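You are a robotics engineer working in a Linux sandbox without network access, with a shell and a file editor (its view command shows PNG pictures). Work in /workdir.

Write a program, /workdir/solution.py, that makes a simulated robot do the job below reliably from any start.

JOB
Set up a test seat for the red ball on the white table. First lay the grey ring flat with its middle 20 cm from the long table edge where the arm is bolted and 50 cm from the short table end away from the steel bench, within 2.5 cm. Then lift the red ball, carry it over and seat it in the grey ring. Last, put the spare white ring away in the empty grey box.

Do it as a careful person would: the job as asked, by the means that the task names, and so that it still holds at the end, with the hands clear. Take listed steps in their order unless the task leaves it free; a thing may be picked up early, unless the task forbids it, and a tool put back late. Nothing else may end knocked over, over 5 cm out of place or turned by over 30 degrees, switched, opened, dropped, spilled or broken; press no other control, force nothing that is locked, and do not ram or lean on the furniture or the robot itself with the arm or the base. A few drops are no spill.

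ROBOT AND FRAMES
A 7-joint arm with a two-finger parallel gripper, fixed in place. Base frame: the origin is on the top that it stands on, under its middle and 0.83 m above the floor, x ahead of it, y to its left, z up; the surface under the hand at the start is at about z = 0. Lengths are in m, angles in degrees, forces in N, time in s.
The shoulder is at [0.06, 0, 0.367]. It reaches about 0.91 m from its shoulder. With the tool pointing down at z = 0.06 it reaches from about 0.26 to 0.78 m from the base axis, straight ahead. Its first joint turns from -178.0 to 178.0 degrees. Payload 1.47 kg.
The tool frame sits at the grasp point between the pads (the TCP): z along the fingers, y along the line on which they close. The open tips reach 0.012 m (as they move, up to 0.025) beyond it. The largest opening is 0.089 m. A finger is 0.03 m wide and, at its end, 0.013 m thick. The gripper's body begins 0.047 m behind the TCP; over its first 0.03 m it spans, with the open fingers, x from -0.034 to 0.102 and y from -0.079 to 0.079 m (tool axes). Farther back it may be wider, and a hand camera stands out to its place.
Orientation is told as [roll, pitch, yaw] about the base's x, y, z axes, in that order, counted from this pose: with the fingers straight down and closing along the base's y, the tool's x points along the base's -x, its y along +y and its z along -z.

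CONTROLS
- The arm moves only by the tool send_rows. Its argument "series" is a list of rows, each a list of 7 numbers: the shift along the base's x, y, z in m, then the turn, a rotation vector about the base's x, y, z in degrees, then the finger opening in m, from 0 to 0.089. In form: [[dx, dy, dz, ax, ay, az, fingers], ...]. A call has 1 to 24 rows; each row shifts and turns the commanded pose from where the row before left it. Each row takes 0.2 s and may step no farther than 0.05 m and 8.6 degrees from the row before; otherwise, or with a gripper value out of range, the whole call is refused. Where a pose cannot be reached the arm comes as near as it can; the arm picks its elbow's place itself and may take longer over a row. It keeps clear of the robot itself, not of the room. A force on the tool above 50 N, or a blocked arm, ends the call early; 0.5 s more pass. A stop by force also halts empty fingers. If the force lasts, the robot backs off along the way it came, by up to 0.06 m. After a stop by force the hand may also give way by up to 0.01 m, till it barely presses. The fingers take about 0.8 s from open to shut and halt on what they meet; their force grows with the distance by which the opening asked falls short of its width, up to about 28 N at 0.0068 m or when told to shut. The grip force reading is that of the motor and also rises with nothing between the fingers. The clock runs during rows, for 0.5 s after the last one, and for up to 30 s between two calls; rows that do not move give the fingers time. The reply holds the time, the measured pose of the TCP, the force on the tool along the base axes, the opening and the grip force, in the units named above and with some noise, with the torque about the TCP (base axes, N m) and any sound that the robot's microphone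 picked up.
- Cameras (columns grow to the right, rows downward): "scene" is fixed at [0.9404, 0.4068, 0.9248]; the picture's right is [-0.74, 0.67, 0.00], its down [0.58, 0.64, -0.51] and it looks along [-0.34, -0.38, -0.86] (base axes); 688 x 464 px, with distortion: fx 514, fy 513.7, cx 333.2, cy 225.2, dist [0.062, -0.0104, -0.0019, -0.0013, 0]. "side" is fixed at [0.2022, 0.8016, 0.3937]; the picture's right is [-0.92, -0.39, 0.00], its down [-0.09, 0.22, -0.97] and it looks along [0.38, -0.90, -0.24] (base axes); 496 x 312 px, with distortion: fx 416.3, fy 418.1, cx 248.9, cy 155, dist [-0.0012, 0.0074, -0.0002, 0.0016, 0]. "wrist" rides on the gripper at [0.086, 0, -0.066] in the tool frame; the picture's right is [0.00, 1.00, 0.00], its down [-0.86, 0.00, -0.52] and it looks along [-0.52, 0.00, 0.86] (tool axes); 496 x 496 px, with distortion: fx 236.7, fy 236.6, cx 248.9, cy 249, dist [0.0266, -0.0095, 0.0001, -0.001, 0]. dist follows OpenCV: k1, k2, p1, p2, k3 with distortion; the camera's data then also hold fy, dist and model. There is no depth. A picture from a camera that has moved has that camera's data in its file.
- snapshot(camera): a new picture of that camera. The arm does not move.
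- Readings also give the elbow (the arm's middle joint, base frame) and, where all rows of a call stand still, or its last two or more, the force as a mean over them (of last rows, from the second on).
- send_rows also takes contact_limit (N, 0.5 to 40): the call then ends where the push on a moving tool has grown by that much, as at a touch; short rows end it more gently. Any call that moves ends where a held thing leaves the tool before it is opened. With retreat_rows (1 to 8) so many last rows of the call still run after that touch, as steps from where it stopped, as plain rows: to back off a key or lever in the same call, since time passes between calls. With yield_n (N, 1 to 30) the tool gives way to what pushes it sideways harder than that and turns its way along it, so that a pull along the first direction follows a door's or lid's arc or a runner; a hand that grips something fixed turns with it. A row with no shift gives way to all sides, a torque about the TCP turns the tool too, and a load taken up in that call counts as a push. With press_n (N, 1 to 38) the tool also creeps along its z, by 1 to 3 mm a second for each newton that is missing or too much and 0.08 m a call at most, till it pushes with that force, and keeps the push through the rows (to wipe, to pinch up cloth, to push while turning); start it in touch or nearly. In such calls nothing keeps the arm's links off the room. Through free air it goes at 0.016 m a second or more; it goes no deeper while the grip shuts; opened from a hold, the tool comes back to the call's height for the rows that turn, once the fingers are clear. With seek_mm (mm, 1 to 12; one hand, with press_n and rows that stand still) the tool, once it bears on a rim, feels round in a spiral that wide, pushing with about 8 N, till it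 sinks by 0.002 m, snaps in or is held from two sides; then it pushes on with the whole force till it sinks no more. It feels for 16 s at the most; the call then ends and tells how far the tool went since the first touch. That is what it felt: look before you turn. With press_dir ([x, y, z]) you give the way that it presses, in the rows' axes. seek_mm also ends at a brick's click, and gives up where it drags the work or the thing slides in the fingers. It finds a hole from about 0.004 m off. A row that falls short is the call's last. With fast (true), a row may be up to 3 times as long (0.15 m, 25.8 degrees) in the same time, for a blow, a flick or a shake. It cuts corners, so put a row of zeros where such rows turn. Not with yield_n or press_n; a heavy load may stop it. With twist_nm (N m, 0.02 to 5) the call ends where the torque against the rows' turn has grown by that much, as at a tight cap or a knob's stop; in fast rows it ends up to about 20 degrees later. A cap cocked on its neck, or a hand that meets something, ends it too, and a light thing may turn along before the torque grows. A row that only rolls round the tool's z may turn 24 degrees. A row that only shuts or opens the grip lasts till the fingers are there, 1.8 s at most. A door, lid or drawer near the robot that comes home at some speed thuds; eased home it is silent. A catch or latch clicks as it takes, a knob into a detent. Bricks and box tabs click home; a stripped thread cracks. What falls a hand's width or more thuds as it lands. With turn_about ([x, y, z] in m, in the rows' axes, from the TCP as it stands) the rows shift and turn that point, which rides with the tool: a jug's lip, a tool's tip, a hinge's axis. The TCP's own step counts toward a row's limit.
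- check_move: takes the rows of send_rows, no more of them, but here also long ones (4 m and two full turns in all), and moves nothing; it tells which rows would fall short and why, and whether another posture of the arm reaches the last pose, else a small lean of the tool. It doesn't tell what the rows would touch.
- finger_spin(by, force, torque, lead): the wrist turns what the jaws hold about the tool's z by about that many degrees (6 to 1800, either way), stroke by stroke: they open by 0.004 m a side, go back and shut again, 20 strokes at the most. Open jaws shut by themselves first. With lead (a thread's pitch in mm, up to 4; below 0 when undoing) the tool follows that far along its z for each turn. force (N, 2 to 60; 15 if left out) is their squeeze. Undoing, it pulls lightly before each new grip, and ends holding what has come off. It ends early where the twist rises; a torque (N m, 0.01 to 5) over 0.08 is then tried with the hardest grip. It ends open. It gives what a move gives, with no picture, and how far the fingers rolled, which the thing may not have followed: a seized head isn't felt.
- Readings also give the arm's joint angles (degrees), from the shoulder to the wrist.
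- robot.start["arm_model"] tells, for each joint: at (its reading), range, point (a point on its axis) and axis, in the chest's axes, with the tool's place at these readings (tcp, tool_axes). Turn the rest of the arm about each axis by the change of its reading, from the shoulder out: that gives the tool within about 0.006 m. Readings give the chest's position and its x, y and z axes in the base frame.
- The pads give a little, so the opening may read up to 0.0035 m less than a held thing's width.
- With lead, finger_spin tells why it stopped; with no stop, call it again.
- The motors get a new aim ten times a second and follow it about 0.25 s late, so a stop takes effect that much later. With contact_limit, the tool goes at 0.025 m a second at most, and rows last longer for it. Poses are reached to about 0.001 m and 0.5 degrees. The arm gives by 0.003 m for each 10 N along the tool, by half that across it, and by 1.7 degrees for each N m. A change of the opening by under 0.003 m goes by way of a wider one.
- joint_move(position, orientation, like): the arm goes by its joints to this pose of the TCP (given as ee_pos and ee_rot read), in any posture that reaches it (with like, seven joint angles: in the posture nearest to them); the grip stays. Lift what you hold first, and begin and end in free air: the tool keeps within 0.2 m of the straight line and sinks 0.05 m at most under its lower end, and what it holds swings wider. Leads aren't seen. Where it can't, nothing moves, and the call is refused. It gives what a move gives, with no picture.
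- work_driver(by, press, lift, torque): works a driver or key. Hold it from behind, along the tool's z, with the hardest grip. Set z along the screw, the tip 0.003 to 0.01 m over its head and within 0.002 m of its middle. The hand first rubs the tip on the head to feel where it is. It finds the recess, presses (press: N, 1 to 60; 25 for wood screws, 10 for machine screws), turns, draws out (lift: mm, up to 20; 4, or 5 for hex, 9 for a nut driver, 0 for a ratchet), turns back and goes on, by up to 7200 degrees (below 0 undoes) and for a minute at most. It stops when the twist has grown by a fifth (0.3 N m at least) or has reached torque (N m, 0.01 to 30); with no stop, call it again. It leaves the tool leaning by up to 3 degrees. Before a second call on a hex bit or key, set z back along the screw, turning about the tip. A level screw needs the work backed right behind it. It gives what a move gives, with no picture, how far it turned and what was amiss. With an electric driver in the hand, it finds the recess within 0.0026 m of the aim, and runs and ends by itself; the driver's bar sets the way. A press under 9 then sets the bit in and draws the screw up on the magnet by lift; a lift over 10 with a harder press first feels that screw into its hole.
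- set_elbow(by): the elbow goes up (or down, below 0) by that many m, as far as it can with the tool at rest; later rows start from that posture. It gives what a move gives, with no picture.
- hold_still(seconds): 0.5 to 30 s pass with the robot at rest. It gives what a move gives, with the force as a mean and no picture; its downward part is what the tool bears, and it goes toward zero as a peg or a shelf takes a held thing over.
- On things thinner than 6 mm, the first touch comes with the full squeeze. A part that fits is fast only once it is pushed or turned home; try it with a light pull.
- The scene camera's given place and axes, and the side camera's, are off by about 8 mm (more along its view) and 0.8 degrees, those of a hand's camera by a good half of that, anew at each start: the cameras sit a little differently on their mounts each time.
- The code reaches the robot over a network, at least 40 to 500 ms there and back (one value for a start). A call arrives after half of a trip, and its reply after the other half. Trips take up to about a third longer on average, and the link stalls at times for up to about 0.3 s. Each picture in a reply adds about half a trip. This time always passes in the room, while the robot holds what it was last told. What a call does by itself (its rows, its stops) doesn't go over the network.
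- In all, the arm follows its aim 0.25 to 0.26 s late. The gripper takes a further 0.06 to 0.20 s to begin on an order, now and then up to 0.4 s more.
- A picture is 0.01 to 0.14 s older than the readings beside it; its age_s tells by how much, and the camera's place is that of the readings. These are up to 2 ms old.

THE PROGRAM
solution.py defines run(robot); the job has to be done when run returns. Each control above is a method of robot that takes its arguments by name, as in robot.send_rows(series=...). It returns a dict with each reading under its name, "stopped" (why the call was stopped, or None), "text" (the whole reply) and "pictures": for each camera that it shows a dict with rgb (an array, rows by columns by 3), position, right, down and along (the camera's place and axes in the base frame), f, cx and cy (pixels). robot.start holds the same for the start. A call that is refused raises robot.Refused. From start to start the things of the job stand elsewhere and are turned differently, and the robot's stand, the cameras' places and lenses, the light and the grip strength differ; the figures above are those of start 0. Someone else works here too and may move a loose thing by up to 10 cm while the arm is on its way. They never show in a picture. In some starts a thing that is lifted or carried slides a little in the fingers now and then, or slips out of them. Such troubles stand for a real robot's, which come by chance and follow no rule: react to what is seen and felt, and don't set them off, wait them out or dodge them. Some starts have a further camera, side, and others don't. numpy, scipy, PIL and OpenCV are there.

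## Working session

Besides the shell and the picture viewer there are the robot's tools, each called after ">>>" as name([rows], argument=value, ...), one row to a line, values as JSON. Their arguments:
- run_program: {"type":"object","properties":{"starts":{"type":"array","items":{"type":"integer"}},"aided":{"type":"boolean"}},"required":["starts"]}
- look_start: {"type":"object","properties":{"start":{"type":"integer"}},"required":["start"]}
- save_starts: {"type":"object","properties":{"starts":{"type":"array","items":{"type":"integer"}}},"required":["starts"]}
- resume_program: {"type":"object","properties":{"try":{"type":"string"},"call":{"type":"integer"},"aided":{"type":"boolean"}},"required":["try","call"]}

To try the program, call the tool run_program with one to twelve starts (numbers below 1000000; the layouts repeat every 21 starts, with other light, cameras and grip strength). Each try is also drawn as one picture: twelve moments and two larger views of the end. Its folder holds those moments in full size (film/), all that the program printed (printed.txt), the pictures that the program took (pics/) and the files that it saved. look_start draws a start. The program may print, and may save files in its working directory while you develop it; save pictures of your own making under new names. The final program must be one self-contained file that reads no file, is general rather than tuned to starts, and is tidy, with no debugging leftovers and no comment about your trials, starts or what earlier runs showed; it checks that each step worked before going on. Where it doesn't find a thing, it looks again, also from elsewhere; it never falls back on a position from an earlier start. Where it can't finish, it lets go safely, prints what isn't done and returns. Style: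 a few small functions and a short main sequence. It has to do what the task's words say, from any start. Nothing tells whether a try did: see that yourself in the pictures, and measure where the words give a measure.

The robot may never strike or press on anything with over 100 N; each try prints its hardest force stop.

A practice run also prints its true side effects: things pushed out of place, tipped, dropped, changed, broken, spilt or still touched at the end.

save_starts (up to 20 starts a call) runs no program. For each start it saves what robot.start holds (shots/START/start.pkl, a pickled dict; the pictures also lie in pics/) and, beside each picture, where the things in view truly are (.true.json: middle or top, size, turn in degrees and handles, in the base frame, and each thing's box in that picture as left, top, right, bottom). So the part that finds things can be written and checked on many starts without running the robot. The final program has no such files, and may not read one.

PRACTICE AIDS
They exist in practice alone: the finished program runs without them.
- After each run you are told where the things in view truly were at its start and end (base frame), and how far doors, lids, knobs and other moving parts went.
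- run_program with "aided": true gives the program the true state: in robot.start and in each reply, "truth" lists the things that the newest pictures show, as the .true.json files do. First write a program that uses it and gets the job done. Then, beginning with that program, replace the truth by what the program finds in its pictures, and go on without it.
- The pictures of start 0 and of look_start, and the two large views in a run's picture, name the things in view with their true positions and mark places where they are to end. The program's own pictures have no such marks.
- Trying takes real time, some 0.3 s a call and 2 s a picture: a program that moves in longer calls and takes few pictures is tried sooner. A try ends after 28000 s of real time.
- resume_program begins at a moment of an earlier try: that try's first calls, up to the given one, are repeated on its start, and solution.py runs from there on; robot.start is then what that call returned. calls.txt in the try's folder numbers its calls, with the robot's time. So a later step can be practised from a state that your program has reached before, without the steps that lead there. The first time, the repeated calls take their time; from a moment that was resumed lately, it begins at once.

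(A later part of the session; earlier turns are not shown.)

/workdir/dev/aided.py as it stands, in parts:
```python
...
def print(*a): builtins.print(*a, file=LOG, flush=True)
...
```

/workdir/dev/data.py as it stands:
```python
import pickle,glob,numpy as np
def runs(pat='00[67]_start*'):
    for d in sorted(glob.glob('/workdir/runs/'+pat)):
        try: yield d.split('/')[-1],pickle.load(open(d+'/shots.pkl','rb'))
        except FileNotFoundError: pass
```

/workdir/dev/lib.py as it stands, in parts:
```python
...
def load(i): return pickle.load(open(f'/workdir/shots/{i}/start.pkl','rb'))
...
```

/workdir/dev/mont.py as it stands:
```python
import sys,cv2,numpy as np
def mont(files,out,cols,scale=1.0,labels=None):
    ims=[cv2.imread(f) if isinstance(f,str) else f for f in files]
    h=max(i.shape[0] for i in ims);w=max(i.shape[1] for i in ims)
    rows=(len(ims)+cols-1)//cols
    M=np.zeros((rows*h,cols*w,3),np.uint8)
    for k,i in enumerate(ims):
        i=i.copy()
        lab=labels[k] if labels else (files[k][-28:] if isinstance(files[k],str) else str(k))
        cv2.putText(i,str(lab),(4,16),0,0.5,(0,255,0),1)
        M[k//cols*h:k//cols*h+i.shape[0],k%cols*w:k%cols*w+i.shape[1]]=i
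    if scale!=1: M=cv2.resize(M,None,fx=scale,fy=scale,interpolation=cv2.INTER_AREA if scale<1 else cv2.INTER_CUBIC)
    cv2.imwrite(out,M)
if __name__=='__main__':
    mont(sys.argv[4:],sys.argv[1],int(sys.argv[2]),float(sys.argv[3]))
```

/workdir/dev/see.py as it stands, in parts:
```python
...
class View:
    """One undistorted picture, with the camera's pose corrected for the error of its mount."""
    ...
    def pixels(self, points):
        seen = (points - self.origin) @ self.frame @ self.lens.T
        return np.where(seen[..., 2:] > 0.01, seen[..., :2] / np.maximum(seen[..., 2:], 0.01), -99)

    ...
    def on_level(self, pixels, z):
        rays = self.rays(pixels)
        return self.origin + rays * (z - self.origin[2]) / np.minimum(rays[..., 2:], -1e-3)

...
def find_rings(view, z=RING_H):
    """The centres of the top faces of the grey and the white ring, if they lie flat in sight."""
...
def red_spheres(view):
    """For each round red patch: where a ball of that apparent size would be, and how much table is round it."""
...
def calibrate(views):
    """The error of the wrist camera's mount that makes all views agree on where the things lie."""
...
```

```bash
cd /workdir/dev; cat > t8.py <<'E'
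from data import *; from see import *
np.set_printoptions(suppress=True,precision=1,linewidth=200)
def axes(yaw, tilt):
    return Rotation.from_euler("ZY", [yaw, -tilt], degrees=True).as_matrix() @ np.diag([1.0, -1.0, -1.0])
for n,sh in runs():
    S={s['tag']:s for s in sh}
    for k in('grey','white'):
        out=n[9:]+' '+k
        for tag in('shut_','lifted_','over_','down_'):
            if tag+k not in S: continue
            s=S[tag+k]; R=axes(*s['pose'][3:])
            tb=[np.array(t['centre']) for t in s['truth'] if t['name']=='ball seat']
            tb=min(tb,key=lambda c:np.linalg.norm(c-s['pose'][:3])) if tb else None
            out+=f" | t{s['pose'][4]:.0f} w{s['width']*1e3:.1f} {(tb-s['pose'][:3])@R*1e3 if tb is not None else None}"
        print(out)
E
python3 t8.py; cd ..; for i in 22 25 28 38; do echo == $i; grep -B3 "^MOVE.*held thing" runs/007_start$i/log.txt | cut -c1-200; grep -i -E "side eff|dropp|pushed" runs/007_start$i/printed.txt | head; done
```

```text
0 grey | t0 w42.0 [ 1.   0.2 20.6] | t-0 w42.0 [ 0.7 -0.4 19.9] | t0 w42.0 [ 0.   0.6 20.3] | t0 w42.0 [ 0.8  0.2 20.7]
0 white | t-5 w41.5 [ 1.5 -0.  22.1] | t-5 w41.5 [ 1.5 -0.5 21.9] | t40 w41.5 [ 1.4  0.2 22.3] | t40 w41.5 [ 1.6  0.4 22.2]
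2 grey | t0 w41.7 [-1.6 -0.1 20.3] | t0 w41.7 [-1.1 -0.1 20.3] | t-0 w41.7 [-0.7 -0.1 20. ] | t-0 w41.7 [-0.7  0.3 20.3]
2 white | t0 w41.5 [-0.6  0.4 20.3] | t0 w41.5 [-0.8 -0.  19.4] | t25 w41.5 [-0.1 -0.2 19.7] | t25 w41.5 [-0.3 -0.  20.7]
8 grey | t0 w40.7 [ 1.5  0.3 20.5] | t0 w40.7 [ 1.1 -0.3 20.8] | t0 w40.7 [ 0.8  0.6 20.5] | t0 w40.7 [ 1.2  0.5 20.9]
8 white | t-15 w40.4 [ 7.1 -0.4 24.5] | t-15 w40.4 [ 6.8  0.1 24.5] | t25 w40.4 [ 6.7  0.1 25.3] | t25 w40.4 [ 7.2 -0.6 24.3]
9 grey | t0 w40.2 [-0.2  0.1 20.4] | t-0 w40.2 [-0.3 -0.4 19.8] | t-0 w40.2 [-0.8  0.4 20.1] | t-0 w40.2 [-0.6 -0.1 20.2]
9 white | t-10 w41.4 [ 5.2 -0.1 22.6] | t-10 w41.4 [ 5.4  0.2 22.9] | t45 w40.8 [ 5.3 -0.2 23.2] | t45 w40.8 [ 4.2  0.1 22.6]
22 grey | t-0 w41.3 [ 0.7 -0.2 20.9] | t-0 w41.3 [ 1.1 -0.  20.8] | t-0 w0.0 [ 24.1 -15.1 110.6] | t-0 w0.0 [ 25.3 -14.6  28.3]
22 white | t0 w41.2 [-0.8 -0.3 20.4] | t0 w41.2 [-0.6 -0.2 20.8] | t25 w40.4 [-0.3  0.1 20.3] | t25 w40.4 [-0.4  0.6 20. ]
24 grey | t0 w41.9 [-1.4  0.  20.9] | t0 w41.9 [-0.7 -0.3 21. ] | t0 w41.9 [-0.7 -0.  21.4] | t-0 w41.9 [-1.  -0.3 20.9]
24 white | t-10 w42.4 [ 4.3  0.1 24.5] | t-10 w42.4 [ 3.8 -0.3 25.1] | t20 w42.4 [ 4.   0.1 24.2] | t20 w42.4 [ 3.9 -0.2 24.2]
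25 grey | t0 w40.9 [ 2.4 -0.5 20.4] | t0 w40.9 [ 2.   0.3 20.5] | t0 w40.9 [ 1.8 -0.1 20.5] | t0 w40.9 [ 1.6  0.1 20.2]
25 white | t-15 w41.3 [ 8.5  0.7 24.4] | t-15 w41.3 [ 8.6 -0.2 24.7] | t8 w0.0 [-77.4 -36.9 112.2] | t17 w0.0 [-216.8  -60.    18.3]
26 grey | t0 w41.7 [ 1.   0.4 21.2] | t0 w41.7 [ 0.9  0.1 21.3] | t0 w41.7 [ 1.2  0.3 21.2] | t0 w41.7 [ 0.2 -0.2 21.5]
26 white | t0 w40.7 [-1.7 -0.4 20.2] | t0 w40.7 [-1.5  0.5 20.2] | t15 w40.7 [-1.7 -0.4 20. ] | t15 w40.7 [-1.6 -0.5 20.2]
27 grey | t25 w41.7 [-10.3  -0.5  23.4] | t25 w41.7 [-10.2  -0.5  23.8] | t25 w41.7 [-10.6   0.1  23.9] | t25 w41.7 [-10.4   0.   23.7]
27 white | t-0 w42.2 [ 0.1 -0.1 21.1] | t-0 w42.2 [ 1.  -0.3 21.2] | t20 w42.2 [ 0.7  0.3 21.7] | t20 w42.2 [-0.1 -0.6 21.3]
28 grey | t5 w42.0 [-2.1 -0.2 21.6] | t5 w42.0 [-2.6 -0.8 22.2] | t5 w42.0 [-2.8 -0.3 21.4] | t5 w42.0 [-2.4 -0.4 21.4]
28 white | t-5 w41.7 [ 3.5 -0.2 22.9] | t-5 w41.7 [ 3.9 -0.3 22.7] | t9 w0.4 [-18.4  44.2 110.1] | t40 w0.4 [-353.1   -7.6 -246.7]
31 grey | t25 w41.5 [-11.6   0.3  22.2] | t25 w41.5 [-11.1   0.3  22.1] | t25 w41.2 [-11.3  -0.7  21.5] | t25 w41.2 [-11.6  -0.2  22.3]
31 white | t0 w41.7 [-0.3 -0.1 20.4] | t0 w41.7 [ 0.  -0.7 20.7] | t35 w41.7 [-0.6 -0.  20. ] | t35 w41.7 [ 0.3  0.1 20.8]
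32 grey | t0 w40.1 [-0.8 -0.2 21.3] | t0 w40.1 [-0.9 -0.1 21.4] | t-0 w40.1 [-0.7  0.2 20.8] | t0 w40.1 [-0.7 -0.2 21.2]
32 white | t0 w42.0 [ 0.2  0.2 22. ] | t0 w42.0 [ 0.2 -0.3 21.2] | t40 w42.0 [-0.6  0.1 22. ] | t40 w42.0 [-0.9  0.7 22.4]
33 grey | t0 w41.5 [ 0.5 -0.3 21.6] | t0 w41.5 [ 1.5 -0.5 21.6] | t0 w41.5 [ 1.  -0.3 20.9] | t0 w41.5 [ 1.  -0.3 21.7]
33 white | t-0 w40.8 [ 0.1  0.4 21.4] | t-0 w40.8 [ 0.3  0.6 22. ] | t25 w40.8 [ 0.3  0.1 21.7] | t25 w40.8 [ 0.9  0.7 21.2]
35 grey | t35 w40.8 [-9.7  0.3 24.9] | t35 w40.8 [-9.6  0.4 24.6] | t35 w40.8 [-8.6  0.6 25.1] | t35 w40.8 [-9.8  0.3 24.7]
35 white | t-10 w41.8 [ 4.  -0.  21.9] | t-10 w41.8 [ 4.7 -0.2 21.7] | t30 w41.8 [ 4.6  0.4 21.9] | t30 w41.8 [ 3.5 -0.  22. ]
38 grey | t0 w40.6 [ 0.2 -0.1 20.6] | t0 w40.6 [ 0.2 -0.1 20.2] | t-0 w40.6 [ 0.3 -0.4 20.8] | t0 w40.6 [ 0.5 -0.2 20.8]
38 white | t-5 w41.5 [ 2.2  0.2 22.7] | t-5 w0.2 [  5.6  -1.1 104.4] | t30 w0.2 [-297.3   41.5  -32.3] | t30 w0.2 [-297.8   41.9 -122.5]
39 grey | t0 w41.8 [ 0.2 -0.6 22.2] | t0 w41.8 [-0.  -0.1 22.9] | t0 w41.8 [ 0.5  0.1 22.9] | t0 w41.8 [ 0.   0.2 22.1]
39 white | t0 w41.9 [-0.6 -0.3 20.1] | t0 w41.9 [-1.1 -0.1 20.1] | t45 w40.9 [-0.9  0.3 19.8] | t45 w40.9 [-1.4 -0.3 20.5]
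== 22
GRIP 0 0.0413 28.1 [0.6, 0.4, 0.1] [0.7144, 0.0647, 0.0249] None
MOVE 38.3 [0.715  0.066  0.115  5.7539 0.    ] err [-1.  -1.1 -0.2 -0.1 -0.2] None [0.2, -0.1, -0.6] 0.0413 [1.1, 51.9, 6.5, 75.4, -6.2, 53.1, 3.2] []
PLAN 0.0 [ 0.5   -0.04   0.025 -5.194  0.   ] [array([-0.        ,  0.        ,  0.02097495]), np.float64(0.03)] stretch 0.378
MOVE 43.9 [ 0.5    -0.04    0.115  -5.1944  0.    ] err [-0.2 -0.8 -0.4 -0.1 -0.1] stopped in row 17: the held thing left the tool; the command [0.4, -0.2, -0.4] 0.0 [-9.5, 17.9, 3.9, 134.7, -2.0, 27.
== 25
GRIP 0 0.0413 21.7 [-0.8, -0.4, 0.3] [0.1517, 0.2575, 0.0298] None
MOVE 101.8 [  0.1604   0.2797   0.115   70.2481 -15.    ] err [-0.9 -0.6  0.1  0.3  0. ] None [-0.8, 0.3, 0.0] 0.0413 [10.5, 9.3, 57.9, 151.0, -13.0, 39.9, 9.7] []
PLAN 5.613 [ 0.622  0.512  0.043 42.33  15.   ] [np.float64(0.005), np.float64(0.009623800226643999)] stretch 0.632
MOVE 113.6 [ 0.6053  0.4967  0.13   42.3302 15.    ] err [-103.5  -52.7   -4.1    6.8   -7. ] stopped in row 11: the held thing left the tool; the command [0.6, 0.4, 0.2] 0.0 [19.6, 44.7, 30.1, 96.1, 
== 28
GRIP 0 0.0417 20.5 [0.0, 0.0, -0.2] [0.2676, 0.0177, 0.0271] None
MOVE 98.9 [ 0.2762  0.0186  0.1158  4.9224 -5.    ] err [-0.   1.   0.2 -0.2 -0.1] None [0.7, 0.0, 0.4] 0.0417 [-0.4, -15.5, 7.1, 175.2, 5.6, 25.4, -3.5] []
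PLAN 6.738 [  0.867  -0.196   0.042 -13.656  40.   ] [np.float64(0.005), np.float64(0.008287881373538829)] stretch 0.641
MOVE 105.4 [  0.8112  -0.1825   0.1109 -13.6561  40.    ] err [-358.9  136.7    4.7   12.1  -30.6] stopped in row 14: the held thing left the tool; the command [-0.1, -0.2, 0.6] 0.0004 [-9.1, 9.3, 2.7
== 38
MOVE 81.8 [ 0.2795  0.0101  0.0611  2.6385 -5.    ] err [ 0.7  0.6  0.8 -0.2 -0. ] None [0.0, 0.7, 0.0] 0.0622 [-19.8, 5.6, 17.0, 172.7, -17.8, 7.3, 12.4] []
MOVE 83.9 [ 0.2764  0.01    0.0262  2.6385 -5.    ] err [ 0.2  0.3  0.6 -0.1 -0. ] None [-0.7, 0.0, 0.1] 0.0622 [2.2, 18.5, -8.7, 169.6, -32.7, -3.6, 24.0] []
GRIP 0 0.0415 20.0 [-0.3, -0.5, 0.5] [0.2768, 0.0102, 0.0268] None
MOVE 88.3 [ 0.2843  0.0103  0.1158  2.6385 -5.    ] err [-1.9  0.7 -7.3 -0.1  0.1] stopped in row 9: the held thing left the tool; the commande [-0.6, -0.2, -0.5] 0.0002 [-26.6, -13.7, 36.8, 173.7, 22
```

```bash
cd /workdir/dev; cat > t9.py <<'E'
from data import *; from see import *
from multiprocessing import Pool
cv2.setNumThreads(1); np.set_printoptions(suppress=True,precision=3,linewidth=200)
def job(a):
    n,sh=a; S={s['tag']:s for s in sh}; out=[]
    m,ns,mx=calibrate([View(S[k]['pic']) for k in('home','near','left','right','far')])
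    for s in sh:
        if s['tag'].split('_')[0] in('at','shut','down','open'): continue
        v=View(s['pic'],m)
        rings=[np.array(t['centre']) for t in s['truth'] if t['name']=='ball seat']
        g=[np.array(t['top']) for t in s['truth'] if t['name']=='grey ball seat']
        tr={}
        for r in rings: tr['grey' if np.hypot(*(r-(g[0] if g else s['T'].get('grey',9)))[:2])<.015 else 'white']=r
        balls=[np.array(t['centre']) for t in s['truth'] if t['name']=='test ball']
        f=find_rings(v)
        for k,p in f.items():
            if k not in tr or np.hypot(*(p-tr[k])[:2])>.006: out.append(f"{n} {s['tag']} BAD {k} {p} {tr}")
        for k,p in tr.items():
            px=v.pixels(p)
            if k not in f and p[2]<.012 and 15<px[0]<480 and 15<px[1]<285 and not any(np.hypot(*(b-p)[:2])<.02 for b in balls): out.append(f"{n} {s['tag']} MISS {k} {px}")
        for c,free in red_spheres(v):
            place=v.on_level(v.pixels(c),.019); rel=np.linalg.norm(place-c)/np.linalg.norm(place-v.origin)
            d=min([np.hypot(*(b-place)[:2]) for b in balls],default=9)
            if s['tag'] in('lifted_ball','over_ball'): continue
            if d>.008 and rel<.3: out.append(f"{n} {s['tag']} false sphere free {free:.2f} rel {rel:.2f} {place}")
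            if d<.008 and (free<.6 or rel>.15): out.append(f"{n} {s['tag']} weak sphere free {free:.2f} rel {rel:.2f}")
        b=s['T'].get('ball')
        if b is not None and s['tag'] not in('lifted_ball','over_ball','after_ball'):
            px=v.pixels(b)
            if 20<px[0]<475 and 20<px[1]<280 and not any(np.linalg.norm(v.pixels(c)-px)<15 for c,_ in red_spheres(v)): out.append(f"{n} {s['tag']} MISS ball {px}")
    return out
if __name__=='__main__':
    with Pool(2) as p: print('\n'.join(sum(p.map(job,list(runs())),[])))
E
time python3 t9.py | cut -c5-170
```

```text
start0 left false sphere free 0.44 rel 0.03 [ 0.141 -0.295  0.019]
start0 low_grey MISS grey [336.197 260.826]
start0 lifted_grey weak sphere free 0.59 rel 0.04
start0 near2 false sphere free 0.44 rel 0.03 [ 0.142 -0.298  0.019]
start0 near3 false sphere free 0.50 rel 0.04 [ 0.141 -0.298  0.019]
start0 near4 false sphere free 0.44 rel 0.05 [ 0.14  -0.298  0.019]
start2 home false sphere free 0.00 rel 0.04 [ 0.275 -0.148  0.019]
start2 hover_grey weak sphere free 0.38 rel 0.07
start2 lifted_grey weak sphere free 0.38 rel 0.07
start2 after_grey weak sphere free 0.34 rel 0.04
start2 hover_ball weak sphere free 0.59 rel 0.04
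start2 low_ball weak sphere free 0.41 rel 0.04
start9 hover_grey weak sphere free 0.53 rel 0.07
start22 over_ball MISS white [ 26.857 151.102]
start22 after_ball MISS white [ 25.234 151.501]
start22 hover_white false sphere free 0.75 rel 0.00 [ 0.524 -0.032  0.019]
start22 lifted_white false sphere free 0.75 rel 0.00 [ 0.524 -0.032  0.019]
start24 hover_grey weak sphere free 0.47 rel 0.08
start24 over_grey weak sphere free 0.47 rel 0.08
start25 near2 false sphere free 0.31 rel 0.05 [ 0.311 -0.18   0.019]
start25 near4 false sphere free 0.25 rel 0.03 [ 0.312 -0.179  0.019]
start26 home false sphere free 0.44 rel 0.05 [ 0.1   -0.227  0.019]
start26 home false sphere free 0.00 rel 0.04 [ 0.312 -0.182  0.019]
start26 over_ball MISS white [285.733 281.662]
start27 home false sphere free 0.38 rel 0.02 [ 0.062 -0.259  0.019]
start27 left false sphere free 0.09 rel 0.07 [ 0.274 -0.207  0.019]
start27 right weak sphere free 0.38 rel 0.02
start27 over_grey weak sphere free 0.38 rel 0.03
start27 after_grey weak sphere free 0.12 rel 0.02
start27 hover_white BAD grey [0.417 0.283 0.008] {'grey': array([0.418, 0.29 , 0.004]), 'white': array([0.356, 0.143, 0.004])}
start27 lifted_white BAD grey [0.417 0.283 0.008] {'grey': array([0.418, 0.29 , 0.004]), 'white': array([0.357, 0.142, 0.094])}
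start28 over_grey weak sphere free 0.53 rel 0.02
start28 after_grey weak sphere free 0.28 rel 0.00
start31 home BAD grey [ 0.645 -0.491  0.008] {'grey': array([ 0.649, -0.498,  0.004]), 'white': array([ 0.231, -0.367,  0.004])}
start31 after_ball MISS white [308.056 279.507]
start31 near3 MISS ball [272.414 172.322]
start31 hover_white MISS grey [172.031 284.157]
start31 hover_white weak sphere free 0.56 rel 0.05
start31 lifted_white MISS grey [172.102 284.11 ]
start31 near4 MISS ball [272.072 172.478]
start32 low_grey MISS white [ 35.687 233.909]
start32 over_grey MISS white [27.247 78.199]
start32 after_grey MISS white [24.511 79.29 ]
start32 lifted_white weak sphere free 0.38 rel 0.03
start39 low_ball weak sphere free 0.44 rel 0.03
start39 hover_white weak sphere free 0.53 rel 0.00
start39 lifted_white weak sphere free 0.53 rel 0.00
real	2m28.232s
user	4m12.030s
sys	0m17.002s
```

```bash
cd /workdir; python3 - <<'E'
import pickle,sys
sys.path.insert(0,'dev')
from mont import mont
L=[('007_start27','hover_white'),('007_start27','right'),('007_start27','over_white'),('006_start2','hover_grey'),('006_start0','near3'),('007_start32','over_grey'),('007_start33','far'),('006_start2','low_ball')]
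ims=[]
for r,t in L:
    S={s['tag']:s for s in pickle.load(open(f'runs/{r}/shots.pkl','rb'))}
    ims.append(S[t]['pic']['rgb'][:,:,::-1])
mont(ims,'dev/m0.png',4,0.85,[r[4:]+' '+t for r,t in L])
E
```

```text
(no output)
```

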